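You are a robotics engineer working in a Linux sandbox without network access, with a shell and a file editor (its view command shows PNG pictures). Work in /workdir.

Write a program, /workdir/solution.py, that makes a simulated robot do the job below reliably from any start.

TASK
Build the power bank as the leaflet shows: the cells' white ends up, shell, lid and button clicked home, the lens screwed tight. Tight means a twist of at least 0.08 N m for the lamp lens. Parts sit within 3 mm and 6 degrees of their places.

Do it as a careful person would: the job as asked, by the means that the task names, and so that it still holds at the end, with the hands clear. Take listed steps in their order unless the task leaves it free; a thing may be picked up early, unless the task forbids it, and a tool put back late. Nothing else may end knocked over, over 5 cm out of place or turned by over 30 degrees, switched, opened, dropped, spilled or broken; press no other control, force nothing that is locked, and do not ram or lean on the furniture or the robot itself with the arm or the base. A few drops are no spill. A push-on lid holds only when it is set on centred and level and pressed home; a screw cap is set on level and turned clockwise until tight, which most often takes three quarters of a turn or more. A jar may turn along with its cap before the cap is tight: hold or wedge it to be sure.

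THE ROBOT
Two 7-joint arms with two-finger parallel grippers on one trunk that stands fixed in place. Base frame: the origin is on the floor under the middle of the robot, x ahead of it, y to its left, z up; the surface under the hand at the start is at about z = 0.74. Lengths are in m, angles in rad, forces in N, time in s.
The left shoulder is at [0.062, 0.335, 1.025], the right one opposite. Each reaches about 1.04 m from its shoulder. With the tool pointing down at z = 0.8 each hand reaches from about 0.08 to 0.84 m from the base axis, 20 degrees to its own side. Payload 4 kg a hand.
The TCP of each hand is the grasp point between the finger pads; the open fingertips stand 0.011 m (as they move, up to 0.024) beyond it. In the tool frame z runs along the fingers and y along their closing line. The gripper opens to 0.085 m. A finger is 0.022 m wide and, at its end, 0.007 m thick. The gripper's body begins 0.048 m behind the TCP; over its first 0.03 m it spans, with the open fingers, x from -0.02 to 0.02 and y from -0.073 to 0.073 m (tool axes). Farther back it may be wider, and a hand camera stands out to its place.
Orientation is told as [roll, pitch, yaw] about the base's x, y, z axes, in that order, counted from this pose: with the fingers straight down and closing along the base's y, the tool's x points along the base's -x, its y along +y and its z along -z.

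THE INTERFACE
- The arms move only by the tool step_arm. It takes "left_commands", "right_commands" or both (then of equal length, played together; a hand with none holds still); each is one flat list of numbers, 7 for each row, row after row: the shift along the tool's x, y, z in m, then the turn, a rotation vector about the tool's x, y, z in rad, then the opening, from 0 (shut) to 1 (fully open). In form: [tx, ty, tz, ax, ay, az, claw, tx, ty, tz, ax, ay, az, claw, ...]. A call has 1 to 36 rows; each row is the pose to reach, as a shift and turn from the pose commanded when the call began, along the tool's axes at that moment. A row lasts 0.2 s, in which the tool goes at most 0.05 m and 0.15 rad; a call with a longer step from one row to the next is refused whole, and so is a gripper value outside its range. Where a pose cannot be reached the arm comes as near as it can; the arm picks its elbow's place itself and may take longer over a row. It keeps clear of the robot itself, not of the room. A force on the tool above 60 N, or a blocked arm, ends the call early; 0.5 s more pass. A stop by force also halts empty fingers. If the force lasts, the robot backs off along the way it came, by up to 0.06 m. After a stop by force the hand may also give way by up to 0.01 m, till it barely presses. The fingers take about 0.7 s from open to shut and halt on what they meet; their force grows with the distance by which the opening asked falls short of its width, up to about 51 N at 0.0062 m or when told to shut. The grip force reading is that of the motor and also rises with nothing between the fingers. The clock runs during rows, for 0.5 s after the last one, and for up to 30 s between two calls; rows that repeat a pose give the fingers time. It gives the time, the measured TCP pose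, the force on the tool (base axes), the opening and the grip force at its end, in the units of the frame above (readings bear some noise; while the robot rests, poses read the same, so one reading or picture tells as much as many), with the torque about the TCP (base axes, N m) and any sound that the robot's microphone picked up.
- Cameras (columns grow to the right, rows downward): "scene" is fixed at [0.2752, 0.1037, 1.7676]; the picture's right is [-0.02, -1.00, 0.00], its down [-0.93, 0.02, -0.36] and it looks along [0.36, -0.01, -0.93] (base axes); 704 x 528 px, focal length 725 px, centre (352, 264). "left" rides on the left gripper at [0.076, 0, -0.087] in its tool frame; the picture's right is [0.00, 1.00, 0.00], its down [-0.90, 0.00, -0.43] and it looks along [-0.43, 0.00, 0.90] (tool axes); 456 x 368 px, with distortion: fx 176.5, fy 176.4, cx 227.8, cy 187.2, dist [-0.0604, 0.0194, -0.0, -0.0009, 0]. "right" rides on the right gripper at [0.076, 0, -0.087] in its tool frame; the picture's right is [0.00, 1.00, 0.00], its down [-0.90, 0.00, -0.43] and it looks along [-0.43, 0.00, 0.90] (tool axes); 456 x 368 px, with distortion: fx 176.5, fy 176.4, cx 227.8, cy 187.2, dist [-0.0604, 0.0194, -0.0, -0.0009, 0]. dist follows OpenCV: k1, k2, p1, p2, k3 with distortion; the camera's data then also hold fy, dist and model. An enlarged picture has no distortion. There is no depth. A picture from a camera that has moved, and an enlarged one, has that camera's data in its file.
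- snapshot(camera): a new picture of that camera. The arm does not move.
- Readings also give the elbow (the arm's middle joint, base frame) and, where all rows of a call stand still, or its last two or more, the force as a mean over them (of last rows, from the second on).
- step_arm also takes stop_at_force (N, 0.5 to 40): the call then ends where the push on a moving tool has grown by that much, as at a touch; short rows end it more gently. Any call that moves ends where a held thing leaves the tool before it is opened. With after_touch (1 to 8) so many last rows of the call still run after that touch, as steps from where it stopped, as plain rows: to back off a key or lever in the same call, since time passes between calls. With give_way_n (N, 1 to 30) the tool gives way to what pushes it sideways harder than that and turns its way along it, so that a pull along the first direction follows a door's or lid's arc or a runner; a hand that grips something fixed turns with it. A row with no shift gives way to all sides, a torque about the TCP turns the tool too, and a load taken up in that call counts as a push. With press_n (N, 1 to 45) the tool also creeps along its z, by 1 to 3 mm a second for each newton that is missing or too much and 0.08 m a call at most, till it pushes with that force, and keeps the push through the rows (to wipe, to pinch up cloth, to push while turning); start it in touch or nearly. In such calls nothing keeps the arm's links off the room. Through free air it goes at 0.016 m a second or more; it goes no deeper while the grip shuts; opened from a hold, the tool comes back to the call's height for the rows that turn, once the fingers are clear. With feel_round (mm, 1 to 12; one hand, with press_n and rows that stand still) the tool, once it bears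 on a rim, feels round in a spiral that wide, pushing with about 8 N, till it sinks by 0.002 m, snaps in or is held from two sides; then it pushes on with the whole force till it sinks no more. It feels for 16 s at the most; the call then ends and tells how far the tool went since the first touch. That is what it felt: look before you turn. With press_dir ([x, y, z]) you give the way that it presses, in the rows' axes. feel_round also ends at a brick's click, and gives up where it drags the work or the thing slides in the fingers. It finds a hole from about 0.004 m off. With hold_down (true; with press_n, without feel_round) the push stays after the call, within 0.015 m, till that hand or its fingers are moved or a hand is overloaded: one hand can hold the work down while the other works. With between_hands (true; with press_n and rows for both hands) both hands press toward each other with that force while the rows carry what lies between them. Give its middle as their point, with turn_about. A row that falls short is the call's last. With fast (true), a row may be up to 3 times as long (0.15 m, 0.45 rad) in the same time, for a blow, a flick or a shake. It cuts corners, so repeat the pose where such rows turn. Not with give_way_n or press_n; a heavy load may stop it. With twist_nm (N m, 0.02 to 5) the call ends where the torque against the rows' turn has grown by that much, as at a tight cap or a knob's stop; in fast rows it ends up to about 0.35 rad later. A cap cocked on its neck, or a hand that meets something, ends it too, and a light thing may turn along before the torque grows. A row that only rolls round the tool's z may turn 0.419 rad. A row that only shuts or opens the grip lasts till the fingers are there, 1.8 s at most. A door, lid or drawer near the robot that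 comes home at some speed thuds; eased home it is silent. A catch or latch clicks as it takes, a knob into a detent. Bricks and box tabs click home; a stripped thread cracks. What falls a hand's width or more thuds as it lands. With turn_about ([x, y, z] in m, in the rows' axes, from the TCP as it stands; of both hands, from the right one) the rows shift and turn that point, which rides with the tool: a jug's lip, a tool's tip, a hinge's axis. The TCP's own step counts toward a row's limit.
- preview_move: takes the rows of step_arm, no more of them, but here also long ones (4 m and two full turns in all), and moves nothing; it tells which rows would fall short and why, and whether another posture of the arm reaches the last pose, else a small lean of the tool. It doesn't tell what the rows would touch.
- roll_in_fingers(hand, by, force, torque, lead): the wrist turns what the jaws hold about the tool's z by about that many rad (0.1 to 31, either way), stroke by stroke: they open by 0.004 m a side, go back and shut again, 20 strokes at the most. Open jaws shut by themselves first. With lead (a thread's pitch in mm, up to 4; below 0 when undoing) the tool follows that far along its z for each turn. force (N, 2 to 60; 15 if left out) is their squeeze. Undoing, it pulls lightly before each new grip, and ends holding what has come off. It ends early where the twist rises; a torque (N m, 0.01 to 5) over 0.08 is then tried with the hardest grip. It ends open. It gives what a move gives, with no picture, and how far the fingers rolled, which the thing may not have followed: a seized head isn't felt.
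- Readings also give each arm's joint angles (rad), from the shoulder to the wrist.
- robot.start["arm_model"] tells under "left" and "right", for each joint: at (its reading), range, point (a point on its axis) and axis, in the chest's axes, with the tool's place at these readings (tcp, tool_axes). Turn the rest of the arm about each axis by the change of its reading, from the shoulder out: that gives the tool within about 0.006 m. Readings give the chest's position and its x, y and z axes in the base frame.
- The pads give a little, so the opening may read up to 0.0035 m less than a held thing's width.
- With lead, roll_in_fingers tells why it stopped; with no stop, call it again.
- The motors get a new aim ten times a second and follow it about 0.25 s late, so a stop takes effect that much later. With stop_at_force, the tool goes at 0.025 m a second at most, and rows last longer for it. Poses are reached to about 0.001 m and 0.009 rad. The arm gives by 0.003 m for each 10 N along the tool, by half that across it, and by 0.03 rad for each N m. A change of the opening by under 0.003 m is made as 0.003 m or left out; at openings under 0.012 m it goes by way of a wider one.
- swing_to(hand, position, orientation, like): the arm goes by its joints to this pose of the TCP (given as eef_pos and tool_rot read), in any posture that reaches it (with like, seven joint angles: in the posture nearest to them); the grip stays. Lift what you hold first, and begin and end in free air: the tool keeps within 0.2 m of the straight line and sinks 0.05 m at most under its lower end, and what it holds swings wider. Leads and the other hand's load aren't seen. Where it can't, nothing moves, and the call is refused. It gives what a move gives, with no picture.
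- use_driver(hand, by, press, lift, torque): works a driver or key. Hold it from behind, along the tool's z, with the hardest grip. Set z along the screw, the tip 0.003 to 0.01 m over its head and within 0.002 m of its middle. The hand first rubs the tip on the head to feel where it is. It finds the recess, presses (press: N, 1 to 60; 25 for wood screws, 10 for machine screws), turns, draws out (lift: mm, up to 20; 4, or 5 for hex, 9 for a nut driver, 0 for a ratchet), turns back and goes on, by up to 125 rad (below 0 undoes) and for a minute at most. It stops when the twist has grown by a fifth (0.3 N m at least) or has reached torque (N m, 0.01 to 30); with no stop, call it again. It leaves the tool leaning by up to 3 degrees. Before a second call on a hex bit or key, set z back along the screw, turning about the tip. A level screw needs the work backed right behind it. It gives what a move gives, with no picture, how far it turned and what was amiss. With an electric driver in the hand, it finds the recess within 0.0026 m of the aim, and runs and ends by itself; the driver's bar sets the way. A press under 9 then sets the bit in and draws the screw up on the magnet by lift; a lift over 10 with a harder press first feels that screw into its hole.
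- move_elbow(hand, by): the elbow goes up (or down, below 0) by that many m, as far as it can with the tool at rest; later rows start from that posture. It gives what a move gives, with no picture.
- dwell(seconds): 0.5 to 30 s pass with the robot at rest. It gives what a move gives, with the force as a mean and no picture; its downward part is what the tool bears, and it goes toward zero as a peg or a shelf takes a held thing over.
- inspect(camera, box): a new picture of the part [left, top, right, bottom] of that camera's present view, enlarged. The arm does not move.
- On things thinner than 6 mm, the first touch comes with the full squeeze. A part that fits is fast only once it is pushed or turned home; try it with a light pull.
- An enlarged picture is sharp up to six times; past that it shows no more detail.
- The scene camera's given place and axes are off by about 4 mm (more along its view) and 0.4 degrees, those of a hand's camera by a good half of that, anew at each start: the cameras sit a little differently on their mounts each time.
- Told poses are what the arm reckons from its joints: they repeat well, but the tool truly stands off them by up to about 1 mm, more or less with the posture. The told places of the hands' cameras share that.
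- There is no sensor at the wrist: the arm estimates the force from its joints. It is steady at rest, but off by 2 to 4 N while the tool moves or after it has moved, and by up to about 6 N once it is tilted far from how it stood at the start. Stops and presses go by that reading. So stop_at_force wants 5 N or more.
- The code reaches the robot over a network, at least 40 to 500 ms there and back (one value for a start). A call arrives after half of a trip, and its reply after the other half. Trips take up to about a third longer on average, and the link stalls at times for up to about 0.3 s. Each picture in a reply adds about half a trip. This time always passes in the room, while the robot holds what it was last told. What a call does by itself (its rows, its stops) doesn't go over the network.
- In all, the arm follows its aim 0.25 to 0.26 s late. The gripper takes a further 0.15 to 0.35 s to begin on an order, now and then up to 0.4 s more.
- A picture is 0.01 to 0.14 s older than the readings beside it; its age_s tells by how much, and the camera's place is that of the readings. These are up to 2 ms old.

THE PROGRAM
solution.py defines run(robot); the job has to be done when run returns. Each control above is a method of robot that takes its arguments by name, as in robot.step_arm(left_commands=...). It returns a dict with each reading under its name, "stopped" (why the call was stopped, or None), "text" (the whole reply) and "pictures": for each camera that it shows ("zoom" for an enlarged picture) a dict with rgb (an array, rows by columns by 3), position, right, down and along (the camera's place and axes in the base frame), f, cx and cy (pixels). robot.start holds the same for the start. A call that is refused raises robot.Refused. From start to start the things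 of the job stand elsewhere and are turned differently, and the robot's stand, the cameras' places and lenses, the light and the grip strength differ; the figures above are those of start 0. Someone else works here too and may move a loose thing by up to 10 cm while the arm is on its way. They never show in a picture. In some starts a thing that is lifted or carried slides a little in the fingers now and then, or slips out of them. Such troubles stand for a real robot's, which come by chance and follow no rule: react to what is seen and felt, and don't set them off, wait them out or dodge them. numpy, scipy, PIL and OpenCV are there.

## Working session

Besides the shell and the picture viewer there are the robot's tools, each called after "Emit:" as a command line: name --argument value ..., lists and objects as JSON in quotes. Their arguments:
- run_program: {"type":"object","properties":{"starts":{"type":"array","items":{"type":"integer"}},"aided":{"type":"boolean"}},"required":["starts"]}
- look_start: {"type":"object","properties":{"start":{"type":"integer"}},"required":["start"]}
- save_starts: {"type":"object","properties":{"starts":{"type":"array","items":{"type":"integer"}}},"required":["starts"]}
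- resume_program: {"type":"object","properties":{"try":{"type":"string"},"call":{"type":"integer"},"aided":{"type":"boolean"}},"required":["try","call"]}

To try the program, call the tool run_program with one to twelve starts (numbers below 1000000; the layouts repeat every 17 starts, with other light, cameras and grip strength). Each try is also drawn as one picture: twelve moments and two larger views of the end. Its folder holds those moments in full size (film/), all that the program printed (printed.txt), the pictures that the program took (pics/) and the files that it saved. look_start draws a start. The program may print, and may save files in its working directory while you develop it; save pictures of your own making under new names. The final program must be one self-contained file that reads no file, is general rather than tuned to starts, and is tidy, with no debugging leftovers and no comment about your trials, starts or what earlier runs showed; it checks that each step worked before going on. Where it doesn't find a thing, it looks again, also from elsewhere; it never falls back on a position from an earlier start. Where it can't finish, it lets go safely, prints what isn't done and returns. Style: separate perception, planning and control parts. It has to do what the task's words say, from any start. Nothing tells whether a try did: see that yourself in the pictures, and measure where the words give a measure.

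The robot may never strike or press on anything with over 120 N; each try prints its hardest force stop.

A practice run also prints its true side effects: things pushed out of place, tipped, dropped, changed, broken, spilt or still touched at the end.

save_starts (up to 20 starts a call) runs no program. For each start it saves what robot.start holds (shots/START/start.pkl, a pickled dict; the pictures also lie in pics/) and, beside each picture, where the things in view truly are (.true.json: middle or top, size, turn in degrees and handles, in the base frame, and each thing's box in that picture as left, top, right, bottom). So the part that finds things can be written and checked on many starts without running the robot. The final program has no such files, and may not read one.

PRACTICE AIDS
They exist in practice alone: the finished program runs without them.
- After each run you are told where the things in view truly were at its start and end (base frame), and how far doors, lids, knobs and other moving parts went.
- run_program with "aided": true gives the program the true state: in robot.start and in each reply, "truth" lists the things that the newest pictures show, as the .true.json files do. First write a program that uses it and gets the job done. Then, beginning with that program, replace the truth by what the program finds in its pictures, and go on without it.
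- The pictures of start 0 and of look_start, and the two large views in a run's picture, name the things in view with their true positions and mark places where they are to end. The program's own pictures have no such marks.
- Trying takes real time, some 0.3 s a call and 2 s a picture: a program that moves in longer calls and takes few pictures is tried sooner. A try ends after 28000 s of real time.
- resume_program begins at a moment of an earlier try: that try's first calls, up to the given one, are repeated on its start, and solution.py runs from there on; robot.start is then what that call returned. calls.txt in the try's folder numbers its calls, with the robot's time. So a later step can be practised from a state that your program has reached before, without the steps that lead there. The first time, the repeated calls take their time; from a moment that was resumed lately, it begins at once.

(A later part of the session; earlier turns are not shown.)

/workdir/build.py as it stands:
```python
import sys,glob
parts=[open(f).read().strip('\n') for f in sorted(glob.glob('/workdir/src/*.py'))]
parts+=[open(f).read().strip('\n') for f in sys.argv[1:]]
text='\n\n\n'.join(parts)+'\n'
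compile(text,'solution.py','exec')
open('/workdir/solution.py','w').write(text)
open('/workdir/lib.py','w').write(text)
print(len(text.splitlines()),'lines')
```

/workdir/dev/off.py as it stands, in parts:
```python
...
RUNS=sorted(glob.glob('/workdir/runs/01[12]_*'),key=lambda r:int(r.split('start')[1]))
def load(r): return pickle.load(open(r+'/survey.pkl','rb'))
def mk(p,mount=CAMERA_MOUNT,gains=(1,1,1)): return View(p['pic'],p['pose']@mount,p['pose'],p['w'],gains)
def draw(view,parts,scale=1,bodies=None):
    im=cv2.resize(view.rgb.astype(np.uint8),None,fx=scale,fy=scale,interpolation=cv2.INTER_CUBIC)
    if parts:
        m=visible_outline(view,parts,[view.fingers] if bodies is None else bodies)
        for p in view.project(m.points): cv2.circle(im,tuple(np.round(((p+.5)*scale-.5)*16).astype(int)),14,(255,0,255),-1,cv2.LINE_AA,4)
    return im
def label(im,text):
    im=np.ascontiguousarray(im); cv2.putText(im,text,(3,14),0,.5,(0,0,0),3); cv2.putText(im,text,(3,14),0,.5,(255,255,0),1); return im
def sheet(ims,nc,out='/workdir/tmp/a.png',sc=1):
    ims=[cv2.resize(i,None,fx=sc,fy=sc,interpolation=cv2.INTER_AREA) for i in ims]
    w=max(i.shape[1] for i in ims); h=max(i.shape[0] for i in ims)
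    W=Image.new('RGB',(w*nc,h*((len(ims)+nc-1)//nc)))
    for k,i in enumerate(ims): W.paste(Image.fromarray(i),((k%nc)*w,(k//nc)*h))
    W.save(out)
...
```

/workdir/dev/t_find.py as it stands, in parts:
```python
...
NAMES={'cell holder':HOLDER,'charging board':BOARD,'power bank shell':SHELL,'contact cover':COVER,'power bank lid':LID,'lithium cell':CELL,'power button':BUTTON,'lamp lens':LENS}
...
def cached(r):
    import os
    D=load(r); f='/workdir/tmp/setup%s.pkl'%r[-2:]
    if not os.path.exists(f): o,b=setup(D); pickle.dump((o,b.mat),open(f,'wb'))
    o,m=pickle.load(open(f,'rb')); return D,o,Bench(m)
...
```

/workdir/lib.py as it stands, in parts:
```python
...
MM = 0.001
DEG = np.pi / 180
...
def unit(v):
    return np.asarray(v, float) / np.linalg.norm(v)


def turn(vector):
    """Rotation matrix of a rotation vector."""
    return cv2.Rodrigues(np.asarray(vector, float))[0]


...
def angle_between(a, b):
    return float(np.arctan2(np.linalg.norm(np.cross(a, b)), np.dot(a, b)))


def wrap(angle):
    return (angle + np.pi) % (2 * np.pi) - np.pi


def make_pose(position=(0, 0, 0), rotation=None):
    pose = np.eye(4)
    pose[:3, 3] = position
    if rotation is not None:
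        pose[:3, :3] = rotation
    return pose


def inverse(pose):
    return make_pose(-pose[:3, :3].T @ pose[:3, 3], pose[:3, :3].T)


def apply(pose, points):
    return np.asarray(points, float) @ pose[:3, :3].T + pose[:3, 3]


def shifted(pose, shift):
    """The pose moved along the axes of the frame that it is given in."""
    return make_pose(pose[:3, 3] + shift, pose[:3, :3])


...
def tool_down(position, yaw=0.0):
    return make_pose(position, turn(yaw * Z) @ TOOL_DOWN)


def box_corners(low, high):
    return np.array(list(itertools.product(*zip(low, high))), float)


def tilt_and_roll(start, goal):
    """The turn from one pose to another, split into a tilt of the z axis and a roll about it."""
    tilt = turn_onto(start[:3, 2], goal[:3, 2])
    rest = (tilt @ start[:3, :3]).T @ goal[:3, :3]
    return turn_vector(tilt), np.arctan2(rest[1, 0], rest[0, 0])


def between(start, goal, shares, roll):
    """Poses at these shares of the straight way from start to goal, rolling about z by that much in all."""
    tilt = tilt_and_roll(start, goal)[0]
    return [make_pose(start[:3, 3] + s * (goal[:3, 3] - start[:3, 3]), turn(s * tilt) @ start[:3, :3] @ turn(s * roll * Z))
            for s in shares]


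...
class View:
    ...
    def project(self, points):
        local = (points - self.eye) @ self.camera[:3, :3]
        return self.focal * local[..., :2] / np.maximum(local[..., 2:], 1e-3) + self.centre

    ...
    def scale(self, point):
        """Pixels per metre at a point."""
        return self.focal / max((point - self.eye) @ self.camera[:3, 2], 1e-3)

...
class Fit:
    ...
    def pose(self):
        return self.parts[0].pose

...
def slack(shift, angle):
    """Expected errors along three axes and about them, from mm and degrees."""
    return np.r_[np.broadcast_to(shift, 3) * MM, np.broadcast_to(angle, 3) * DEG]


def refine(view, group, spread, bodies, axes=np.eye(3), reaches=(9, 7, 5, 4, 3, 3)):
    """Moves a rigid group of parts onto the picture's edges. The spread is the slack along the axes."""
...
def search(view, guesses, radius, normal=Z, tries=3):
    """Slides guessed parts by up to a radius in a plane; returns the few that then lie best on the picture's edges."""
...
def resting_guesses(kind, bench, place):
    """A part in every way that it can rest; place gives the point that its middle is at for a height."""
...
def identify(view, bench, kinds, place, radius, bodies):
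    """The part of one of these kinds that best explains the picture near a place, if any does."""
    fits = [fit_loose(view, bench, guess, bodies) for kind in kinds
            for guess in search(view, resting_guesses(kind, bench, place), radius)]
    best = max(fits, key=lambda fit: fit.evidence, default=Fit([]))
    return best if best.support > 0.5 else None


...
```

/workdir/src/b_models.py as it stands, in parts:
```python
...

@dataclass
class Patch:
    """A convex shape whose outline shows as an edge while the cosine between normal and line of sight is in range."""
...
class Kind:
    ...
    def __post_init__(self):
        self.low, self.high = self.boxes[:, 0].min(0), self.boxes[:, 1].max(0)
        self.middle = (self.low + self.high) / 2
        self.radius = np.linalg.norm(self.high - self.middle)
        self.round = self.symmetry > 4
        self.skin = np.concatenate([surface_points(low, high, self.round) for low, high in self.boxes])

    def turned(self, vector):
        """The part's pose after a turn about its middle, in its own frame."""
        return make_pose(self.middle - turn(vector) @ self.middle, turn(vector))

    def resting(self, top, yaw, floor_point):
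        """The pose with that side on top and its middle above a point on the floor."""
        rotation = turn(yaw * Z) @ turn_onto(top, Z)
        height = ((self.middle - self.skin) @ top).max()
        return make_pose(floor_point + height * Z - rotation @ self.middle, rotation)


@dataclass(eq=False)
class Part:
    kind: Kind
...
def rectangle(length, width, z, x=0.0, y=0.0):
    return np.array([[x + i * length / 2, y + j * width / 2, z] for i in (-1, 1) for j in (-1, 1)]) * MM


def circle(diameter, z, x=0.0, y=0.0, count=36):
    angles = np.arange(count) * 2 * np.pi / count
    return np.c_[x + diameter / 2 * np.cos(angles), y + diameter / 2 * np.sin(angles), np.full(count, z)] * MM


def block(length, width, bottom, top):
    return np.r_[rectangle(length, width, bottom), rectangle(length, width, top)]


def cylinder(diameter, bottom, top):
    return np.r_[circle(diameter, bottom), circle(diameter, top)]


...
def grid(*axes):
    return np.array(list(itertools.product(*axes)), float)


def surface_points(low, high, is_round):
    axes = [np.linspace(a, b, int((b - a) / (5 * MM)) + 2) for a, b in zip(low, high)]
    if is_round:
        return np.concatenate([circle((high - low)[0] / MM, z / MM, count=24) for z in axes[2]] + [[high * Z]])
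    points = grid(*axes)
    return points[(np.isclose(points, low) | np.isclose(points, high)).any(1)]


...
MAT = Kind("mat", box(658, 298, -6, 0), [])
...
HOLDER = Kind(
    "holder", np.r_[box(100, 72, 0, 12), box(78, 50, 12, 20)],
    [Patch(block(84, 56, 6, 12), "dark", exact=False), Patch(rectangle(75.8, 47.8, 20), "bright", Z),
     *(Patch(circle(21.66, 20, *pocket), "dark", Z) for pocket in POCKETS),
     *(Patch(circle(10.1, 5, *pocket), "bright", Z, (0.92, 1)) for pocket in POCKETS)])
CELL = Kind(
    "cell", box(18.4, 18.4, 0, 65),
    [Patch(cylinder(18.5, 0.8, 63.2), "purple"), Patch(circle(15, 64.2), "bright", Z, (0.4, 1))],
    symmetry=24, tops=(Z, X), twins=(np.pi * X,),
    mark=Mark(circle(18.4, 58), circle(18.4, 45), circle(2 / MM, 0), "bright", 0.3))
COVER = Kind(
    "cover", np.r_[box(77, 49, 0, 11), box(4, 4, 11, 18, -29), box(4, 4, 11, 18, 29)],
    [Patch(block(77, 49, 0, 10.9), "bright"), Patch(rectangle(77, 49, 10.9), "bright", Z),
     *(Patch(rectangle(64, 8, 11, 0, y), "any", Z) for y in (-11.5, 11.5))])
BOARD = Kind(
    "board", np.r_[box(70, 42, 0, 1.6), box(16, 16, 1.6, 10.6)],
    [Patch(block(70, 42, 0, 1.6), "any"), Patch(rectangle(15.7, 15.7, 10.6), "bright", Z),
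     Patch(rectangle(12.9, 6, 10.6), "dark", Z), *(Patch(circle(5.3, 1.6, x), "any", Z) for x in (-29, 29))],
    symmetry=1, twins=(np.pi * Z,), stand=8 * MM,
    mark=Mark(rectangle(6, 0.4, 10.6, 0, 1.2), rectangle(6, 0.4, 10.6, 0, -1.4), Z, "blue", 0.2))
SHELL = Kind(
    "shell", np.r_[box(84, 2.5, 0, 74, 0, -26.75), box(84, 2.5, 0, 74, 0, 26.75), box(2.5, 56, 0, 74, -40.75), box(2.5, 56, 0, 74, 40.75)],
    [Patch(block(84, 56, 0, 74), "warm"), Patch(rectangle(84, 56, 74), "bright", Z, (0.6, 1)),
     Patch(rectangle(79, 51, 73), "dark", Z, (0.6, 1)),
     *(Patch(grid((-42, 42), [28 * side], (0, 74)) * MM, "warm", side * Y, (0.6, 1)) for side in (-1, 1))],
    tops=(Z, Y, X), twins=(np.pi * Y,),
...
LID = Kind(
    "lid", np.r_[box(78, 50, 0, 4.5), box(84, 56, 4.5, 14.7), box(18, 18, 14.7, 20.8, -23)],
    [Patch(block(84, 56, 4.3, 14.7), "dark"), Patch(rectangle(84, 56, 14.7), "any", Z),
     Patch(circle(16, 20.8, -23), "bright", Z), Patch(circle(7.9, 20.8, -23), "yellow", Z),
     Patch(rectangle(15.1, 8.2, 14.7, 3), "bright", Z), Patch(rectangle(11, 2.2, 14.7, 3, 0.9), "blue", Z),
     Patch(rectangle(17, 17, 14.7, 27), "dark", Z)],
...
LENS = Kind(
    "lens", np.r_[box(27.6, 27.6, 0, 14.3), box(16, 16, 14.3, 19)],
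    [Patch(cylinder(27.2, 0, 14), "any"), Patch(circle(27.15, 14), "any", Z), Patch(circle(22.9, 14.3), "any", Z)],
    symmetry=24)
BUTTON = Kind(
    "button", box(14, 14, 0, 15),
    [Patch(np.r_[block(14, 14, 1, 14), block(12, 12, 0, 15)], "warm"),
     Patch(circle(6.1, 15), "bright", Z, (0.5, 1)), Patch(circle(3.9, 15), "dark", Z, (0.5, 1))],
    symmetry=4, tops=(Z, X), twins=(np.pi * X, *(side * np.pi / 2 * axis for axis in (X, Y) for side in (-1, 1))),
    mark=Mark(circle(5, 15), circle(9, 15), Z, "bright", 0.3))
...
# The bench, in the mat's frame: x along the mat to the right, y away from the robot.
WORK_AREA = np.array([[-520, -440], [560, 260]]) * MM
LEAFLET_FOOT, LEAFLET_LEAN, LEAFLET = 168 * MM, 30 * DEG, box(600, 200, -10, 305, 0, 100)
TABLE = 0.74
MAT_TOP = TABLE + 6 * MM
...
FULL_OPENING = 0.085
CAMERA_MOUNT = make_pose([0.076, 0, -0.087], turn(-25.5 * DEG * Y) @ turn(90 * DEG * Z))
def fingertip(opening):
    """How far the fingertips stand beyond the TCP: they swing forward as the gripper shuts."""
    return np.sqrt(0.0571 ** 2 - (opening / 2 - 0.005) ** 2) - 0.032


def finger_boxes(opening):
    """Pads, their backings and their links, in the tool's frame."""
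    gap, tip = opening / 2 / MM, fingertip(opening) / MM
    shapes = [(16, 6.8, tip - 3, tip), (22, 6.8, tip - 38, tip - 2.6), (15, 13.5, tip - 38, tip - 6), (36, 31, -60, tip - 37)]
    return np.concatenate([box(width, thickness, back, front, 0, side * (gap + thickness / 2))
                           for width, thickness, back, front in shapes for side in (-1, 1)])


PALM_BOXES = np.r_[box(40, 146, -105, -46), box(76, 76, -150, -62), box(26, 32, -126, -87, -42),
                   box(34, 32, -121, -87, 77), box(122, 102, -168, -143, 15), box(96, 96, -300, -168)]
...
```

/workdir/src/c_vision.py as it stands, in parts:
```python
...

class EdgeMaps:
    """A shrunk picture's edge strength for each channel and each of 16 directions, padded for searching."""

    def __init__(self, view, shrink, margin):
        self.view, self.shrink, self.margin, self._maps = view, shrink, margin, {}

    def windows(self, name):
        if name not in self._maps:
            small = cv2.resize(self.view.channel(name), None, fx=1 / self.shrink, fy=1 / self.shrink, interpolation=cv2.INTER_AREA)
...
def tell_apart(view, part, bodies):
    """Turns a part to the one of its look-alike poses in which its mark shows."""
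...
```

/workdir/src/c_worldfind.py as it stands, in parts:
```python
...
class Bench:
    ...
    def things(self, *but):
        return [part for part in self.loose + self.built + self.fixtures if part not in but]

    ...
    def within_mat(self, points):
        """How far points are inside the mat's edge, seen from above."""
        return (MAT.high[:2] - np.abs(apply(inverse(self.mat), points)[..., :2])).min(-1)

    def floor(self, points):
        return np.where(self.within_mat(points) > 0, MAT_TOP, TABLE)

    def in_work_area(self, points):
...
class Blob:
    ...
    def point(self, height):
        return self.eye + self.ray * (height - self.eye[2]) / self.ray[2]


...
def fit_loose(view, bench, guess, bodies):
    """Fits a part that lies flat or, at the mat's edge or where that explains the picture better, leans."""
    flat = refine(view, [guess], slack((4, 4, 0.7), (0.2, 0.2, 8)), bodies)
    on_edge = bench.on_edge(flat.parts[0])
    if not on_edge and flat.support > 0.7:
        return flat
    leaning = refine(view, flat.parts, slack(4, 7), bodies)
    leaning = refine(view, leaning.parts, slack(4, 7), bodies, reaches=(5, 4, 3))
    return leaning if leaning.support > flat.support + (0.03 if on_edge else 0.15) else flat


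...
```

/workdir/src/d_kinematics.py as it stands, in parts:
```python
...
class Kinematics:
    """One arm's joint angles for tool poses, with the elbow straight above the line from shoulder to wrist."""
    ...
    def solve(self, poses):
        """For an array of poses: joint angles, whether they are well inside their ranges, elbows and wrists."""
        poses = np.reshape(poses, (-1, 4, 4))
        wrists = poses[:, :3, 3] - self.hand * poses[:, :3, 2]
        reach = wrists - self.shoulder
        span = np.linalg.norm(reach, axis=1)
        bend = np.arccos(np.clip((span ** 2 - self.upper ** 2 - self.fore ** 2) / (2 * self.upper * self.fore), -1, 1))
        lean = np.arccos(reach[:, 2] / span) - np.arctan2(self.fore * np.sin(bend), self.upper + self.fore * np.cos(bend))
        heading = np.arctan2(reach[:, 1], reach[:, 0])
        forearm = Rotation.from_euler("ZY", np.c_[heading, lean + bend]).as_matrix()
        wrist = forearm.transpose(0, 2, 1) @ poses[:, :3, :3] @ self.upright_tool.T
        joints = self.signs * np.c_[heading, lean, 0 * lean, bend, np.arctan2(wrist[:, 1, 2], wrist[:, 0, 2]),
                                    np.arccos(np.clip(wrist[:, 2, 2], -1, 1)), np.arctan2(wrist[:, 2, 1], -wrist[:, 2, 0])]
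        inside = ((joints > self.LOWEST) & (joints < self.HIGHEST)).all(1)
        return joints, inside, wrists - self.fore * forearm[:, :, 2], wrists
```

```bash
cd /workdir && python3 - <<'E'
s=open('src/b_models.py').read()
s=s.replace('Patch(cylinder(18.5, 0.8, 63.2), "purple"), Patch(circle(15, 64.2), "bright", Z, (0.4, 1))','Patch(cylinder(18.3, 1.0, 63.9), "purple"), Patch(circle(14.9, 64.8), "bright", Z, (0.4, 1))')
s=s.replace('''[Patch(block(70, 42, 0, 1.6), "any"), Patch(rectangle(15.7, 15.7, 10.6), "bright", Z),
     Patch(rectangle(12.9, 6, 10.6), "dark", Z), *(Patch(circle(5.3, 1.6, x), "any", Z) for x in (-29, 29))],''','''[Patch(rectangle(69.6, 41.2, 1.6), "any", Z), Patch(rectangle(15.6, 15.6, 10.8), "bright", Z),
     Patch(rectangle(12.85, 5.85, 11.1), "dark", Z), *(Patch(circle(5.15, 1.6, x), "any", Z) for x in (-29, 29))],''')
s=s.replace('''[Patch(cylinder(27.2, 0, 14), "any"), Patch(circle(27.15, 14), "any", Z), Patch(circle(22.9, 14.3), "any", Z)],
    symmetry=24)''','''[Patch(circle(27.1, 13.9), "any", Z), Patch(circle(22.95, 14.15), "any", Z)],
    symmetry=24, detail=0.5 * MM)''')
open('src/b_models.py','w').write(s)
s=open('src/c_worldfind.py').read()
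s=s.replace('''    def floor(self, points):
        return np.where(self.within_mat(points) > 0, MAT_TOP, TABLE)
''','''    def floor(self, points, doubt=0.0):
        return np.where(self.within_mat(points) > -doubt, MAT_TOP, TABLE)

    def settled(self, part, eye):
        """The part moved along the line of sight just so far that it can be touching the floor."""
        skin, sight = part.skin, part.middle - eye
        gaps = [(skin[:, 2] - self.floor(skin, doubt)).min() for doubt in (4 * MM, -4 * MM)]
        return replace(part, pose=shifted(part.pose, -np.clip(0, gaps[0] - part.kind.stand, gaps[1]) * sight / sight[2]))
''')
s=s.replace('''    leaning = refine(view, flat.parts, slack(4, 7), bodies)
    leaning = refine(view, leaning.parts, slack(4, 7), bodies, reaches=(5, 4, 3))
''','''    leaning = flat
    for height in (3, 1, 0.5):
        leaning = refine(view, [bench.settled(leaning.parts[0], view.eye)], slack((3, 3, height), 6), bodies, reaches=(6, 4, 3))
''')
open('src/c_worldfind.py','w').write(s)
E
python3 build.py; cd dev; python3 t_id.py
```

```text
864 lines
17 lens lens [0.01 0.16 1.62] tilt 6/0 dy 0.0 sup 0.89 True 0
21 button button [-1.74 -1.61  0.91] tilt 85/90 dy 0.0 sup 0.99 False 1
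25 lens NONE
26 cover cover [-0.11  3.1   0.98] tilt 0/0 dy 0.1 sup 0.91 True 3
31 button button [-0.1   0.4   1.24] tilt 5/0 dy 0.2 sup 0.98 True 4
cell 92 med [-0.11  0.13  0.52  0.08  0.    0.97  0.08  1.  ] min sup 0.7 told 0.57
board 23 med [-0.37  0.26  0.26  0.11  0.01  0.99  0.68  1.  ] min sup 0.95 told 1.0
shell 19 med [-0.35  0.21  0.68  0.05  0.    0.99  0.33  1.  ] min sup 0.76 told 0.74
holder 26 med [-0.21  0.2   0.21  0.14  0.02  0.99  0.66  1.  ] min sup 0.97 told 1.0
lid 13 med [-0.06 -0.06  0.4   0.03 -0.01  0.9   0.6   1.  ] min sup 0.76 told 1.0
button 19 med [-0.29  0.19  0.48  0.02  0.    0.98  0.37  1.  ] min sup 0.9 told 0.89
lens 15 med [-0.18  0.14  0.49  0.01  0.    0.93  0.69  1.  ] min sup 0.75 told 1.0
cover 22 med [-0.46 -0.01  0.94  0.11  0.05  0.95  0.78  1.  ] min sup 0.63 told 1.0
```

```bash
cd /workdir/dev && cat > t_l.py <<'E'
from t_find import *
ims=[]
for r in RUNS:
  D,o,b=cached(r)
  for p in D['pics']:
    if p['label']=='lamp lens' and r[-2:] in('25','28','17','20','29','31') or p['label']=='power button' and r[-2:] in('21','20'):
        t=p['thing']; v=mk(p,*o[p['hand']]); c=np.array(t['centre']); k=NAMES[t['name']]
        ray=c-v.eye; place=lambda h: v.eye+ray*(h-v.eye[2])/ray[2]
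        f=identify(v,b,[k],place,.012,[v.fingers])
        g=search(v,resting_guesses(k,b,place),.012)[0]
        print(r[-2:],k.name,'search',(g.middle-c)*1e3,'fit',f and ((f.parts[0].middle-c)*1e3,round(f.support,2),angle_between(f.pose[:3,2],Z)//DEG,t['tilt']))
        q=f.parts[0] if f else g
        im=draw(v,[q],2); u=v.project(q.middle)*2; h=int(k.radius*v.scale(q.middle)*2.6)
        ims.append(label(cv2.resize(cv2.getRectSubPix(im,(2*h,2*h),tuple(map(float,u))),(300,300),interpolation=cv2.INTER_CUBIC),r[-2:]))
sheet(ims,5)
E
python3 t_l.py
```

```text
17 lens search [0.34 0.49 0.5 ] fit (array([0.01, 0.16, 1.64]), 0.89, 6.0, 0)
20 button search [ 1.11 -0.3  -2.  ] fit (array([ 1.29, -0.43, -0.75]), 1.0, 21.0, 22)
20 lens search [ 1.96 -1.66 -2.5 ] fit (array([ 1.55, -0.75,  0.73]), 0.94, 11.0, 14)
21 button search [-1.73 -1.62  0.  ] fit (array([-1.74, -1.62,  0.92]), 0.99, 85.0, 90)
25 lens search [-1.81  0.    0.5 ] fit None
28 lens search [-0.44  0.37  0.5 ] fit (array([0.16, 0.14, 0.49]), 0.93, 0.0, 0)
29 lens search [-1.34  0.64 -2.5 ] fit (array([-0.56,  0.39,  0.33]), 0.95, 13.0, 14)
31 lens search [0.09 0.42 0.5 ] fit (array([0.16, 0.19, 0.49]), 0.79, 0.0, 0)
```

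View /workdir/tmp/a.png

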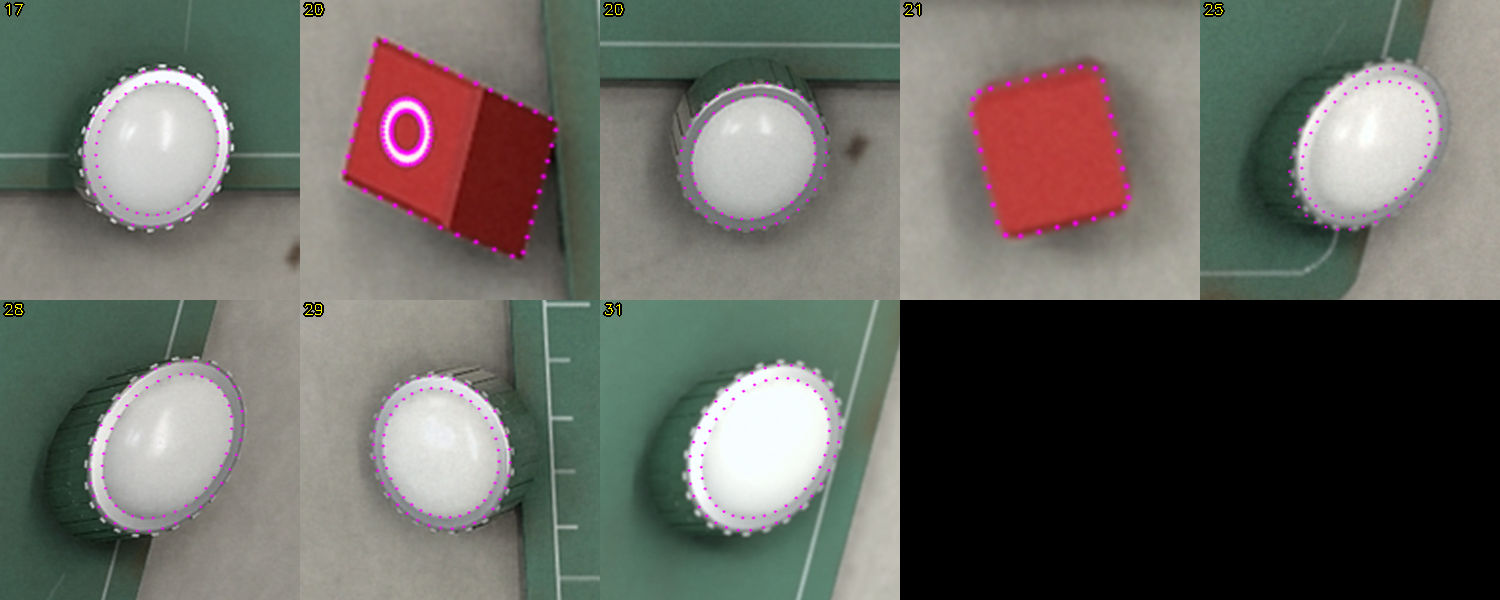

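```bash
cd /workdir && python3 - <<'E'
s=open('src/c_vision.py').read()
s=s.replace('''class EdgeMaps:''','''def polish(view, part, spread, bodies, axes=np.eye(3)):
    """Refines a part and, where it then fits poorly, tries again from round about: it may have caught on the wrong edges."""
    fit = refine(view, [part], spread, bodies, axes)
    if fit.support > 0.8:
        return fit
    starts = [replace(part, pose=shifted(fit.pose, view.camera[:3, :3] @ aside)) for aside in circle(3, 0, count=6)]
    others = [refine(view, [start], spread, bodies, axes, reaches=(3, 3, 3)) for start in starts]
    best = max(others, key=lambda other: other.support)
    return best if best.support > fit.support + 0.08 else fit


class EdgeMaps:''')
open('src/c_vision.py','w').write(s)
s=open('src/c_worldfind.py').read()
s=s.replace("flat = refine(view, [guess], slack((4, 4, 0.7), (0.2, 0.2, 8)), bodies)","flat = polish(view, guess, slack((4, 4, 0.7), (0.2, 0.2, 8)), bodies)")
s=s.replace("if not on_edge and flat.support > 0.7:","if flat.support < 0.2 or not on_edge and flat.support > 0.7:")
open('src/c_worldfind.py','w').write(s)
s=open('src/b_models.py').read()
s=s.replace('''@dataclass
class Kind:''','''@dataclass(eq=False)
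class Kind:''')
s=s.replace('''def surface_points(low, high, is_round):
    axes = [np.linspace(a, b, int((b - a) / (5 * MM)) + 2) for a, b in zip(low, high)]''','''def surface_points(low, high, is_round=False, spacing=5 * MM):
    axes = [np.linspace(a, b, int((b - a) / spacing) + 2) for a, b in zip(low, high)]''')
s=s.replace('''        self.round = self.symmetry > 4
''','''        self.round = self.symmetry > 4
        self.spins = np.array([self.turned(2 * np.pi * k / self.symmetry * Z) for k in range(self.symmetry)])
''')
s+='''

# ======================================================================================== the job

@dataclass
class Grip:
    """The tool's pose in a part's frame. A part is only built in with a final grip."""
    tool: np.ndarray
    width: float
    final: bool
    cost: float

    @property
    def opening(self):
        return min(self.width + 12 * MM, FULL_OPENING)


def grips(width, stances, finals=0, across=Y, top=Z, origin=(0, 0, 0), cost=0.0):
    """Grips across a width. A stance is the tool's lean from the top in degrees, and the fingertips' place aside and up."""
    found = []
    for index, (lean, aside, up) in enumerate(stances):
        for side in np.cross(across, top) * np.array([[1], [-1]])[:2 if lean % 180 or aside else 1]:
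            along = -np.cos(lean * DEG) * top - np.sin(lean * DEG) * side
            tcp = (origin + aside * side + up * top) * MM - fingertip(width * MM) * along
            found += [Grip(make_pose(tcp, np.c_[np.cross(closing, along), closing, along]), width * MM, index < finals, cost)
                      for closing in (across, -across)]
    return found


GRIPS = {
    CELL: grips(18.3, [(0, 0, 53), (0, 6.5, 53), (15, 0, 51), (30, 0, 49), (37, 0, 46), (45, -1, 45), (53, -1, 44),
                       (70, -4, 38), (90, -6, 33), (135, -1, 20)], finals=2),
    COVER: grips(49, [(0, 0, 2), (15, -4, 4), (30, -6, 6)], finals=1) + grips(49, [(0, 0, 7.5)], cost=1.0)
    + grips(77, [(0, 0, 2), (15, -4, 4), (30, -6, 6)], across=X, cost=0.8),
    BOARD: grips(16, [(0, 0, 3.2), (15, -3, 5.2), (30, -5, 7)], finals=1)
    + grips(16, [(0, 0, 3.2), (15, -3, 5.2), (30, -5, 7)], across=X, cost=0.2),
    SHELL: grips(56, [(0, 0, 49), (15, 0, 51), (30, 4, 54), (45, 24, 56), (90, 17, 37), (135, 24, 18), (180, 0, 25)], finals=1)
    + grips(74, [(0, 0, 8), (15, 0, 10), (30, 4, 12)], across=Z, top=Y, origin=(0, 0, 37), cost=0.2)
    + grips(2.5, [(45, -13, 64), (135, -13, 10)], across=X, origin=(40.75, 0, 0)),
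    LID: grips(56, [(0, 0, 6.5), (15, -2, 6.5), (30, -5, 7)], finals=1) + grips(56, [(0, 0, 10), (0, 20, 7), (15, 20, 7)], cost=0.6),
    LENS: grips(27.6, [(0, 0, 3.5), (15, -2, 5), (30, -4, 7)], finals=1) + grips(27.6, [(0, 0, 8)], cost=0.4),
    BUTTON: grips(14, [(0, 0, 9), (0, 0, 3), (20, -2, 5.5), (45, 0.7, 8.2), (90, -4, 7.5), (90, 2, 7.5), (135, 0.7, 6.8),
                       (180, 0, 12)], finals=1),
}


@dataclass
class Seat:
    """A part's place on another, and how it gets there.

    The part first meets the others at the entry height above its place, and comes to rest at the rest height until it is
    pressed, with the fingers press_gap apart, or screwed. Between cells the fingers close across a given direction, and
    stand aside to clear the neighbours.
    """
    kind: Kind
    base: Kind
    place: tuple
    entry: float
    rest: float = 0.0
    press_gap: float = None
    across: np.ndarray = None
    aside: tuple = (0, 0)

    def on(self, base_pose):
        return base_pose @ make_pose(np.array(self.place) * MM)


STEPS = [
    Seat(CELL, HOLDER, (0, 11.5, 5), 15 * MM),
    Seat(CELL, HOLDER, (0, -11.5, 5), 65 * MM, across=X),
    Seat(CELL, HOLDER, (24, 11.5, 5), 65 * MM, across=Y),
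    Seat(CELL, HOLDER, (-24, 11.5, 5), 65 * MM, across=Y),
    Seat(CELL, HOLDER, (24, -11.5, 5), 65 * MM, across=unit(X + Y), aside=(4.6, -4.6)),
    Seat(CELL, HOLDER, (-24, -11.5, 5), 65 * MM, across=unit(X - Y), aside=(-4.6, -4.6)),
    Seat(COVER, HOLDER, (0, 0, 63), 7 * MM),
    Seat(BOARD, COVER, (0, 0, 11), 7 * MM),
    Seat(SHELL, COVER, (0, 0, -51), 64 * MM, rest=1 * MM, press_gap=46 * MM),
    Seat(LID, SHELL, (0, 0, 69.2), 5 * MM, rest=1 * MM, press_gap=36 * MM),
    Seat(LENS, LID, (-23, 0, 14.8), 6 * MM, rest=2 * MM),
    Seat(BUTTON, LID, (27, 0, 8.8), 6 * MM, rest=1 * MM, press_gap=0.0),
]
'''
s=s.replace('''WORK_AREA = np.array([[-520, -440], [560, 260]]) * MM''','''WORK_AREA = np.array([[-545, -440], [585, 340]]) * MM''')
open('src/b_models.py','w').write(s)
s=open('src/d_kinematics.py').read()
s=s.replace('''        return joints, inside, wrists - self.fore * forearm[:, :, 2], wrists
''','''        return joints, inside, wrists

    def strain(self, poses):
        """A cost for each pose that grows toward the ends of the joints' ranges, and is infinite beyond them."""
        joints, inside, _ = self.solve(poses)
        room = np.minimum(joints - self.LOWEST, self.HIGHEST - joints)[:, 3:]
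        return np.where(inside, 0.02 * np.abs(joints[:, 6]) + (np.maximum(0.3 - room, 0) ** 2).sum(1) * 5, np.inf)

    def drawn_in(self, pose):
        """The pose, moved level toward the shoulder if it is out of reach."""
        reach = pose[:3, 3] - self.hand * pose[:3, 2] - self.shoulder
        most = np.sqrt(max((self.upper + self.fore - 0.014) ** 2 - reach[2] ** 2, 0))
        return shifted(pose, -unit(reach * [1, 1, 0]) * max(np.linalg.norm(reach[:2]) - most, 0))
''').replace("joint angles, whether they are well inside their ranges, elbows and wrists.","joint angles, whether they are well inside their ranges, and the wrist's places.")
open('src/d_kinematics.py','w').write(s)
E
cat > src/e_planner.py <<'E'
def cloud(boxes, spacing):
    return np.float32(np.concatenate([surface_points(low, high, spacing=spacing) for low, high in boxes]))


PALM_CLOUD = cloud(PALM_BOXES, 30 * MM)


def finger_cloud(opening):
    boxes = finger_boxes(opening)
    return np.r_[cloud(boxes[:6], 9 * MM), cloud(boxes[6:], 16 * MM)]


class Terrain:
    """The height of what stands on the bench, on a millimetre grid."""

    CORNER, SHAPE = np.array([-0.1, -0.9]), (1300, 1800)

    def __init__(self, bench, parts):
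        self.heights, self._widened = np.full(self.SHAPE, 2.0, np.float32), {}
        self._draw(apply(bench.mat, box_corners([*WORK_AREA[0], 0], [*WORK_AREA[1], 0])), TABLE)
        self._draw(apply(bench.mat, box_corners(MAT.low - 2 * MM, MAT.high + 2 * MM)), MAT_TOP)
        pose, ((low, high),) = bench.leaflet
        for up in np.arange(0, high[2], 5 * MM):
            strip = apply(pose, box_corners([low[0], 0, up], [high[0], 0, high[2] + 0.2]))
            self._draw(strip, strip[:, 2].min() + 5 * MM)
        lumps = [apply(part.pose, surface_points(low, high, part.kind.round, 1.0)) for part in parts for low, high in part.kind.boxes]
        for lump in sorted(lumps, key=lambda points: points[:, 2].max()):
            self._draw(lump, lump[:, 2].max())

    def _draw(self, points, height):
        cells = np.round((points[:, :2] - self.CORNER) / MM).astype(np.int32)
        cv2.fillConvexPoly(self.heights, cv2.convexHull(np.ascontiguousarray(cells[:, ::-1])), float(height))

    def under(self, points, margin):
        """The greatest height within a margin round each point."""
        size = 2 * round(margin / MM) + 1
        if size not in self._widened:
            shape = cv2.MORPH_ELLIPSE if size < 16 else cv2.MORPH_RECT
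            self._widened[size] = cv2.dilate(self.heights, cv2.getStructuringElement(shape, (size, size)))
        rows, columns = (((points[..., k] - np.float32(self.CORNER[k])) * 1000 + 0.5).astype(np.int32).clip(0, self.SHAPE[k] - 1)
                         for k in (0, 1))
        return self._widened[size][rows, columns]

    def clearance(self, poses, points, margin):
        """For each pose, how far the points that ride on it stay above the terrain."""
        poses = np.float32(poses)
        world = np.float32(points) @ poses[:, :3, :3].transpose(0, 2, 1) + poses[:, None, :3, 3]
        return (world[..., 2] - self.under(world, margin)).min(1)


@dataclass
class Leg:
    """One carry. Spin turns the part into the look-alike pose that the grip is meant for; goal is that pose's end."""
    part: Part
    side: str
    grip: Grip
    spin: np.ndarray
    goal: np.ndarray
    to_seat: bool
    cost: float

    @property
    def tool(self):
        return self.part.pose @ self.spin @ self.grip.tool


class Planner:
    """Chooses arms, grips, places to set things down and to look from, and the ways there."""

    SIDES = ("left", "right")
    PARKS = {"left": tool_down([0.33, 0.40, 1.08], 90 * DEG), "right": tool_down([0.33, -0.42, 1.08], -90 * DEG)}
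    HOVER, REGRIP_COST = 55 * MM, 2.0

    def __init__(self, bench, kinematics):
        self.bench, self.kinematics = bench, kinematics

    def strain(self, side, poses):
        """The cost of poses for an arm, infinite out of its reach and near the trunk or the other arm's parked hand."""
        poses = np.reshape(poses, (-1, 4, 4))
        other = self.PARKS["right" if side == "left" else "left"][:2, 3]
        hand = poses[:, :2, 3] - np.array([0, 0.5, 1])[:, None, None] * self.kinematics[side].hand * poses[:, :2, 2]
        free = ((np.linalg.norm(hand - other, axis=-1) > 0.21) & (hand[..., 0] > 0.24)).all(0)
        return np.where(free, self.kinematics[side].strain(poses), np.inf)

    def crowding(self, terrain, tools, grip):
        """A cost for the hand coming to tool poses along its fingers: infinite where it would touch something."""
        fingers = np.r_[finger_cloud(grip.opening), cloud(finger_boxes(grip.width)[:4], 20 * MM)]
        costs = np.zeros(len(tools))
        for back in np.linspace(0, self.HOVER, 3):
            open_ = np.flatnonzero(np.isfinite(costs) & ((back == 0) | (tools[:, 2, 2] > -0.999)))
            poses = tools[open_] @ make_pose(-back * Z)
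            for points, least, roomy in ((fingers, 2 * MM, 7 * MM), (PALM_CLOUD, 12 * MM, 25 * MM)):
                spare = 0.6 * MM if points is fingers else 6 * MM
                costs[open_] += np.where(terrain.clearance(poses, points, least) < spare, np.inf, 0)
                costs[open_] += 0.4 * (back == 0) * (terrain.clearance(poses, points, roomy) < spare)
        return costs

    def hold_costs(self, kind, poses, terrain, askew, lift, allowed=None):
        """What it costs to hold a part at poses, by pose, arm, grip and spin. Askew is how far the jaws may be off level."""
        costs = np.full((len(poses), 2, len(GRIPS[kind]), kind.symmetry), np.inf)
        spun = np.reshape(poses, (-1, 1, 4, 4)) @ kind.spins
        for index, grip in enumerate(GRIPS[kind]):
            tools = spun @ grip.tool
            usable = (tools[..., 2, 2] < -np.cos(58 * DEG)) & (np.abs(tools[..., 2, 1]) < np.sin(askew))
            which, spin = np.nonzero(usable if allowed is None else usable & allowed(grip, tools))
            if len(which) == 0:
                continue
            tools = tools[which, spin]
            stops = np.array([tools, tools @ make_pose(-self.HOVER * Z), make_pose(lift * Z) @ tools])
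            strain = np.array([self.strain(side, stops).reshape(3, -1).max(0) for side in self.SIDES])
            reached = np.isfinite(strain).any(0)
            strain[:, reached] += self.crowding(terrain, tools[reached], grip)
            costs[which, :, index, spin] = (strain + grip.cost + 1 + tools[:, 2, 2] + np.abs(tools[:, 2, 1])).T
        return costs

    def seat_costs(self, seat, goal):
        def allowed(grip, tools):
            local = inverse(goal) @ tools
            fits = grip.final & (np.linalg.norm(local[..., :2, 3] - np.array(seat.aside) * MM, axis=-1) < MM)
            return fits if seat.across is None else fits & (np.abs(local[..., :3, 1] @ seat.across) > 0.999)
        terrain = Terrain(self.bench, [part for part in self.bench.loose if part.kind is not seat.kind])
        return self.hold_costs(seat.kind, [goal], terrain, 5 * DEG, seat.entry + 0.02, allowed)[0]

    def set_downs(self, part, terrain):
        """Poses on free, flat spots of the mat or the table before it, and a cost for each."""
        kind, reach = part.kind, np.linalg.norm((part.kind.high - part.kind.low)[:2]) / 2 + 0.02
        spots = apply(self.bench.mat, grid(np.arange(-270, 271, 60), (-215, -100, -50, 0, 50), [0]) * MM)
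        spots[:, 2] = self.bench.floor(spots)
        spots = spots[(terrain.under(spots, reach) <= MAT_TOP + MM) & (np.abs(self.bench.within_mat(spots)) > reach - 0.02)]
        rests = [kind.resting(top, yaw, np.zeros(3)) for top in kind.tops[:2]
                 for yaw in np.arange(0, 360 / (kind.symmetry if top is Z else 1), 22.5) * DEG]
        poses = np.array([shifted(rest, spot) for spot in spots for rest in rests]).reshape(-1, 4, 4)
        free = terrain.clearance(poses, cloud([(kind.low, kind.high)], 15 * MM), 6 * MM) > -MM
        costs = 0.5 * np.linalg.norm(poses[:, :3, 3] - part.middle, axis=1) + 0.5 * (self.bench.within_mat(poses[:, :3, 3]) < 0)
        return poses[free], costs[free]

    def direct_leg(self, part, seat, goal):
        """The best way to carry a part straight to its seat, if there is one."""
        start = self.hold_costs(part.kind, [part.pose], Terrain(self.bench, self.bench.things(part)), 25 * DEG, 0.06)[0]
        return self._best_leg(part, start, self.seat_costs(seat, goal)[None], [goal], True)

    def staging_leg(self, part, seat=None, goal=None):
        """The first of several carries that bring a part to its seat or, with no seat given, one that takes it elsewhere."""
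        terrain = Terrain(self.bench, self.bench.things(part))
        start = self.hold_costs(part.kind, [part.pose], terrain, 25 * DEG, 0.06)[0]
        poses, onward = self.set_downs(part, terrain)
        if np.isinf(start).all() or len(poses) == 0:
            return None
        holds = self.hold_costs(part.kind, poses, terrain, 2 * DEG, 0.06)
        if seat is None:
            onward += np.where(np.linalg.norm(poses[:, :3, 3] - part.middle, axis=1) > 0.12, 0, np.inf)
        else:
            each, to_go = holds.min(-1), self.seat_costs(seat, goal).min(-1)
            for _ in range(3):
                from_spot = onward + self.REGRIP_COST + (each + to_go).min((1, 2))
                to_go = np.minimum(to_go, (each + from_spot[:, None, None]).min(0))
            onward = from_spot
        return self._best_leg(part, start, holds + onward[:, None, None, None], poses, False)

    def _best_leg(self, part, start, ends, poses, to_seat):
        totals = start.min(-1) + ends.min(-1)
        which, arm, grip = np.unravel_index(totals.argmin(), totals.shape)
        if np.isinf(totals.min()):
            return None
        spin, end_spin = part.kind.spins[[start[arm, grip].argmin(), ends[which, arm, grip].argmin()]]
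        return Leg(part, self.SIDES[arm], GRIPS[part.kind][grip], spin, poses[which] @ end_spin, to_seat, totals.min())

    def viewpoint(self, point, bearing, slant):
        """An arm and an upright tool pose whose camera sees a point, as nearly as may be from a bearing and at a slant."""
        yaws, height = np.arange(0, 2 * np.pi, 15 * DEG), 0.23
        eyes = [point + height * (Z + np.tan(slant) * turn(yaw * Z) @ -X) for yaw in yaws]
        tools = np.array([tool_down(eye, yaw) @ make_pose(-CAMERA_MOUNT[:3, 3]) for eye, yaw in zip(eyes, yaws)])
        clear = Terrain(self.bench, self.bench.things()).clearance(tools, np.r_[PALM_CLOUD, finger_cloud(FULL_OPENING)], 15 * MM) > 10 * MM
        costs = np.array([self.strain(side, tools) for side in self.SIDES]) + np.where(clear, np.abs(wrap(yaws + np.pi - bearing)), np.inf)
        arm, best = np.unravel_index(costs.argmin(), costs.shape)
        return (self.SIDES[arm], tools[best]) if np.isfinite(costs.min()) else None

    def route(self, side, start, joints, goal, opening, load):
        """Up, across and down to a goal, above all that may be in the way: the two upper poses, and the roll between them."""
        kinematics = self.kinematics[side]
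        wanted = (kinematics.solve(kinematics.drawn_in(goal))[0][0, 6] - joints[6]) * kinematics.signs[6]
        roll = wanted + wrap(tilt_and_roll(start, goal)[1] - wanted)
        poses = np.array(between(start, goal, np.linspace(0, 1, 40), roll))
        poses[:, 2, 3] = 0
        terrain = Terrain(self.bench, self.bench.things())
        tallest = max([MAT_TOP, *(part.skin[:, 2].max() for part in self.bench.loose)])
        terrain.heights = np.where(terrain.heights > 1.5, tallest, np.maximum(terrain.heights, tallest)).astype(np.float32)
        height = 20 * MM - terrain.clearance(poses, np.r_[PALM_CLOUD, finger_cloud(opening), load], 20 * MM).min()
        return [shifted(pose, max(height - pose[2, 3], 0) * Z) for pose in (start, goal)], roll
E
python3 build.py; cd dev; python3 t_id.py lens | tail -4; cat > t_plan.py <<'E'
from t_find import *
import os
def perceived(r):
    f='/workdir/tmp/parts%s.pkl'%r[-2:]; D,o,b=cached(r)
    if not os.path.exists(f):
        out={}
        for p in D['pics']:
            if 'thing' not in p or p['label'] not in NAMES: continue
            t=p['thing']; k=NAMES[t['name']]; v=mk(p,*o[p['hand']]); c=np.array(t['centre']); ray=c-v.eye
            ft=identify(v,b,[k],lambda h: v.eye+ray*(h-v.eye[2])/ray[2],.006,[v.fingers])
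            if ft is None: continue
            q=ft.parts[0]; tell_apart(v,q,[]); key=(t['name'],*np.round(c,2)); sc=ft.evidence+100*q.told_apart
            if key not in out or out[key][0]<sc: out[key]=(sc,q.pose)
        pickle.dump(out,open(f,'wb'))
    b.loose=[Part(NAMES[k[0]],v[1]) for k,v in pickle.load(open(f,'rb')).items()]
    h=[p for p in b.loose if p.kind is HOLDER][0]; b.loose.remove(h); h.pose=make_pose([*h.pose[:2,3],MAT_TOP],turn(-90*DEG*Z)); b.built=[h]
    st=D['start']; chest=make_pose(st['chest position'],np.transpose(st['chest axes']))
    return b,Planner(b,{s:Kinematics(st['arm_model'][s],chest) for s in Planner.SIDES})
def tilt(T): return round(angle_between(T[:3,2],-Z)/DEG)
def simulate(b,P):
    log=[]
    for seat in STEPS:
        goal=seat.on([p for p in b.built if p.kind is seat.base][0].pose)
        for n in range(6):
            parts=[p for p in b.loose if p.kind is seat.kind]
            legs=[l for l in(P.direct_leg(p,seat,goal) for p in parts) if l]
            if not legs or min(l.cost for l in legs)>3.5: legs+=[l for l in(P.staging_leg(p,seat,goal) for p in parts) if l]
            if not legs: log.append('!!NO PLAN %s %s'%(seat.kind.name,[p.middle for p in parts])); b.built.append(Part(seat.kind,goal)); b.loose=[p for p in b.loose if p not in parts[:1]]; break
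            l=min(legs,key=lambda l:l.cost)
            if l.to_seat: log.append('%s:%s%.1f'%(seat.kind.name[:3],l.side[0],l.cost)); b.loose.remove(l.part); b.built.append(Part(seat.kind,goal)); break
            log.append('[%s %s w%.0f %d>%d %s]'%(seat.kind.name[:3],l.side[0],l.grip.width*1e3,tilt(l.tool),tilt(l.goal@l.grip.tool),apply(l.goal,seat.kind.middle)[:2])); l.part.pose=l.goal
    return log
if __name__=='__main__':
  for r in RUNS:
    if len(sys.argv)>1 and r[-2:] not in sys.argv[1:]: continue
    b,P=perceived(r); t0=time.process_time(); n=len(b.loose)
    print(r[-2:],n,*simulate(b,P),'%.0fs'%(time.process_time()-t0))
E
python3 t_plan.py
```

```text
1160 lines
17 lens lens [0.01 0.16 1.63] tilt 6/0 dy 0.0 sup 0.89 True 0
lens 16 med [-0.19  0.15  0.55  0.01  0.    0.92  0.97  1.  ] min sup 0.75 told 1.0
17 12 cel:l0.0 cel:l0.0 cel:l0.0 cel:l0.0 cel:l0.0 [cel l w18 15>15 [0.71 0.22]] cel:l0.0 cov:l0.1 [boa l w16 15>15 [0.71 0.28]] boa:l0.1 she:l0.0 [lid r w56 15>15 [ 0.61 -0.02]] lid:l0.0 [len r w28 6>0 [ 0.56 -0.08]] len:l0.0 but:l0.2 12s
19 12 cel:r0.0 cel:r0.0 [cel l w18 0>0 [0.56 0.08]] cel:r0.0 cel:l0.0 [cel l w18 15>15 [0.61 0.02]] cel:r0.0 [cel r w18 0>0 [0.51 0.14]] [cel l w18 53>37 [0.51 0.14]] cel:l0.0 cov:r0.4 [boa r w16 0>0 [0.56 0.08]] boa:l0.0 [she r w74 0>0 [ 0.61 -0.28]] [she r w2 45>45 [ 0.61 -0.28]] she:r0.0 lid:r0.2 [len l w28 30>30 [ 0.51 -0.16]] len:r0.0 but:r0.0 25s
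20 12 cel:l0.0 cel:l0.0 cel:l0.0 cel:l0.0 cel:l0.0 cel:l0.1 [cov l w77 15>15 [0.66 0.28]] cov:l0.0 [boa l w16 15>15 [0.66 0.28]] boa:l0.0 [she l w74 0>0 [ 0.56 -0.08]] [she l w2 45>45 [ 0.56 -0.08]] she:l0.0 [lid r w56 15>15 [ 0.61 -0.02]] lid:l0.1 [len r w28 12>0 [ 0.51 -0.14]] len:l0.0 but:l0.3 15s
21 12 cel:r0.0 cel:r0.0 cel:r0.5 cel:l0.2 cel:l0.3 cel:l0.0 [cov l w49 15>15 [0.71 0.13]] cov:l0.1 boa:r0.2 [she l w2 45>45 [ 0.61 -0.17]] she:r0.0 lid:r0.1 len:r0.2 [but r w14 5>0 [ 0.56 -0.29]] [but r w14 45>45 [ 0.61 -0.29]] but:r0.0 14s
22 12 cel:l0.0 cel:l0.0 cel:l0.0 cel:l0.0 [cel r w18 15>15 [0.66 0.04]] cel:l0.0 [cel l w18 0>0 [0.51 0.4 ]] [cel l w18 45>45 [0.56 0.4 ]] cel:l0.0 cov:l0.4 [boa r w16 0>0 [ 0.66 -0.02]] boa:l0.2 she:l0.0 [lid r w56 15>15 [ 0.61 -0.02]] lid:l0.1 len:l0.0 but:l0.0 20s
23 12 cel:l0.0 cel:l0.0 cel:l0.0 cel:l0.0 [cel r w18 15>15 [0.56 0.05]] cel:l0.0 [cel l w18 0>0 [0.56 0.35]] [cel r w18 45>45 [0.56 0.35]] cel:l0.0 cov:l0.1 [boa r w16 30>30 [0.66 0.23]] boa:l0.1 [she r w74 0>0 [ 0.61 -0.07]] [she r w2 45>45 [ 0.61 -0.07]] she:l0.1 [lid r w56 13>15 [ 0.61 -0.07]] lid:l0.0 [len r w28 0>0 [ 0.56 -0.13]] len:l0.0 [but r w14 0>0 [ 0.56 -0.13]] but:l0.0 27s
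25 12 cel:l0.0 cel:l0.0 cel:l0.0 cel:l0.0 cel:l0.0 [cel l w18 15>15 [0.66 0.17]] cel:l0.0 [cov l w49 15>15 [0.71 0.23]] cov:l0.0 [boa r w16 15>15 [ 0.56 -0.13]] boa:l0.0 [she r w2 45>45 [ 0.61 -0.07]] she:l0.1 [lid r w56 0>0 [ 0.61 -0.07]] lid:l0.0 [len r w28 15>15 [ 0.61 -0.07]] len:l0.0 but:l0.0 17s
26 12 cel:l0.0 cel:l0.0 cel:l0.0 cel:l0.0 cel:r0.0 cel:l0.0 [cov l w77 0>0 [0.66 0.23]] cov:l0.0 [boa r w16 0>0 [ 0.51 -0.19]] boa:l0.1 [she r w2 45>45 [ 0.61 -0.07]] she:l0.1 lid:r0.2 len:l0.0 but:l0.0 11s
27 12 cel:l0.0 cel:l0.0 cel:r0.0 cel:l0.0 cel:r0.4 [cel l w18 0>0 [0.56 0.3 ]] [cel r w18 45>45 [0.56 0.3 ]] cel:l0.0 cov:l0.0 [boa r w16 0>0 [0.51 0.18]] boa:l0.0 [she r w2 45>45 [ 0.61 -0.18]] she:r0.0 [lid l w56 15>15 [ 0.61 -0.12]] lid:r0.0 len:l0.0 but:r0.0 15s
28 12 cel:l0.0 cel:l0.0 cel:l0.0 cel:l0.0 [cel l w18 15>15 [0.71 0.17]] cel:l0.0 [cel r w18 0>0 [ 0.56 -0.07]] [cel l w18 45>45 [ 0.56 -0.07]] cel:l0.0 cov:l0.1 [boa r w16 15>15 [ 0.61 -0.07]] boa:l0.0 [she r w74 30>30 [ 0.71 -0.07]] [she r w2 45>45 [ 0.61 -0.07]] she:l0.1 [lid r w56 13>15 [ 0.61 -0.07]] lid:l0.1 [len r w28 15>15 [ 0.61 -0.07]] len:l0.0 [but r w14 0>0 [ 0.56 -0.19]] [but l w14 45>45 [ 0.56 -0.13]] but:l0.0 30s
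29 12 cel:l0.0 cel:l0.0 cel:l0.0 cel:l0.0 [cel l w18 15>15 [0.71 0.17]] cel:l0.0 [cel r w18 30>30 [0.71 0.17]] cel:l0.0 cov:l0.0 [boa r w16 15>15 [0.56 0.23]] boa:l0.1 [she r w2 45>45 [ 0.61 -0.07]] she:l0.1 [lid r w56 0>0 [ 0.61 -0.07]] lid:l0.1 len:l0.1 but:l0.0 20s
31 12 cel:l0.0 cel:l0.0 cel:l0.0 cel:l0.0 cel:l0.0 [cel l w18 15>15 [0.71 0.22]] cel:l0.0 cov:l0.0 [boa r w16 30>30 [0.61 0.28]] boa:l0.0 [she r w74 0>0 [ 0.66 -0.02]] [she r w2 45>45 [ 0.61 -0.02]] she:l0.0 [lid r w56 4>0 [ 0.61 -0.08]] lid:l0.1 [len r w28 15>15 [ 0.61 -0.02]] len:l0.0 but:l0.2 15s
32 12 cel:l0.0 cel:l0.0 cel:r0.0 cel:l0.0 cel:l0.0 cel:r0.2 cov:l0.1 boa:r0.0 [she r w2 45>45 [ 0.56 -0.12]] she:r0.0 lid:r0.1 len:r0.0 but:r0.0 6s
```

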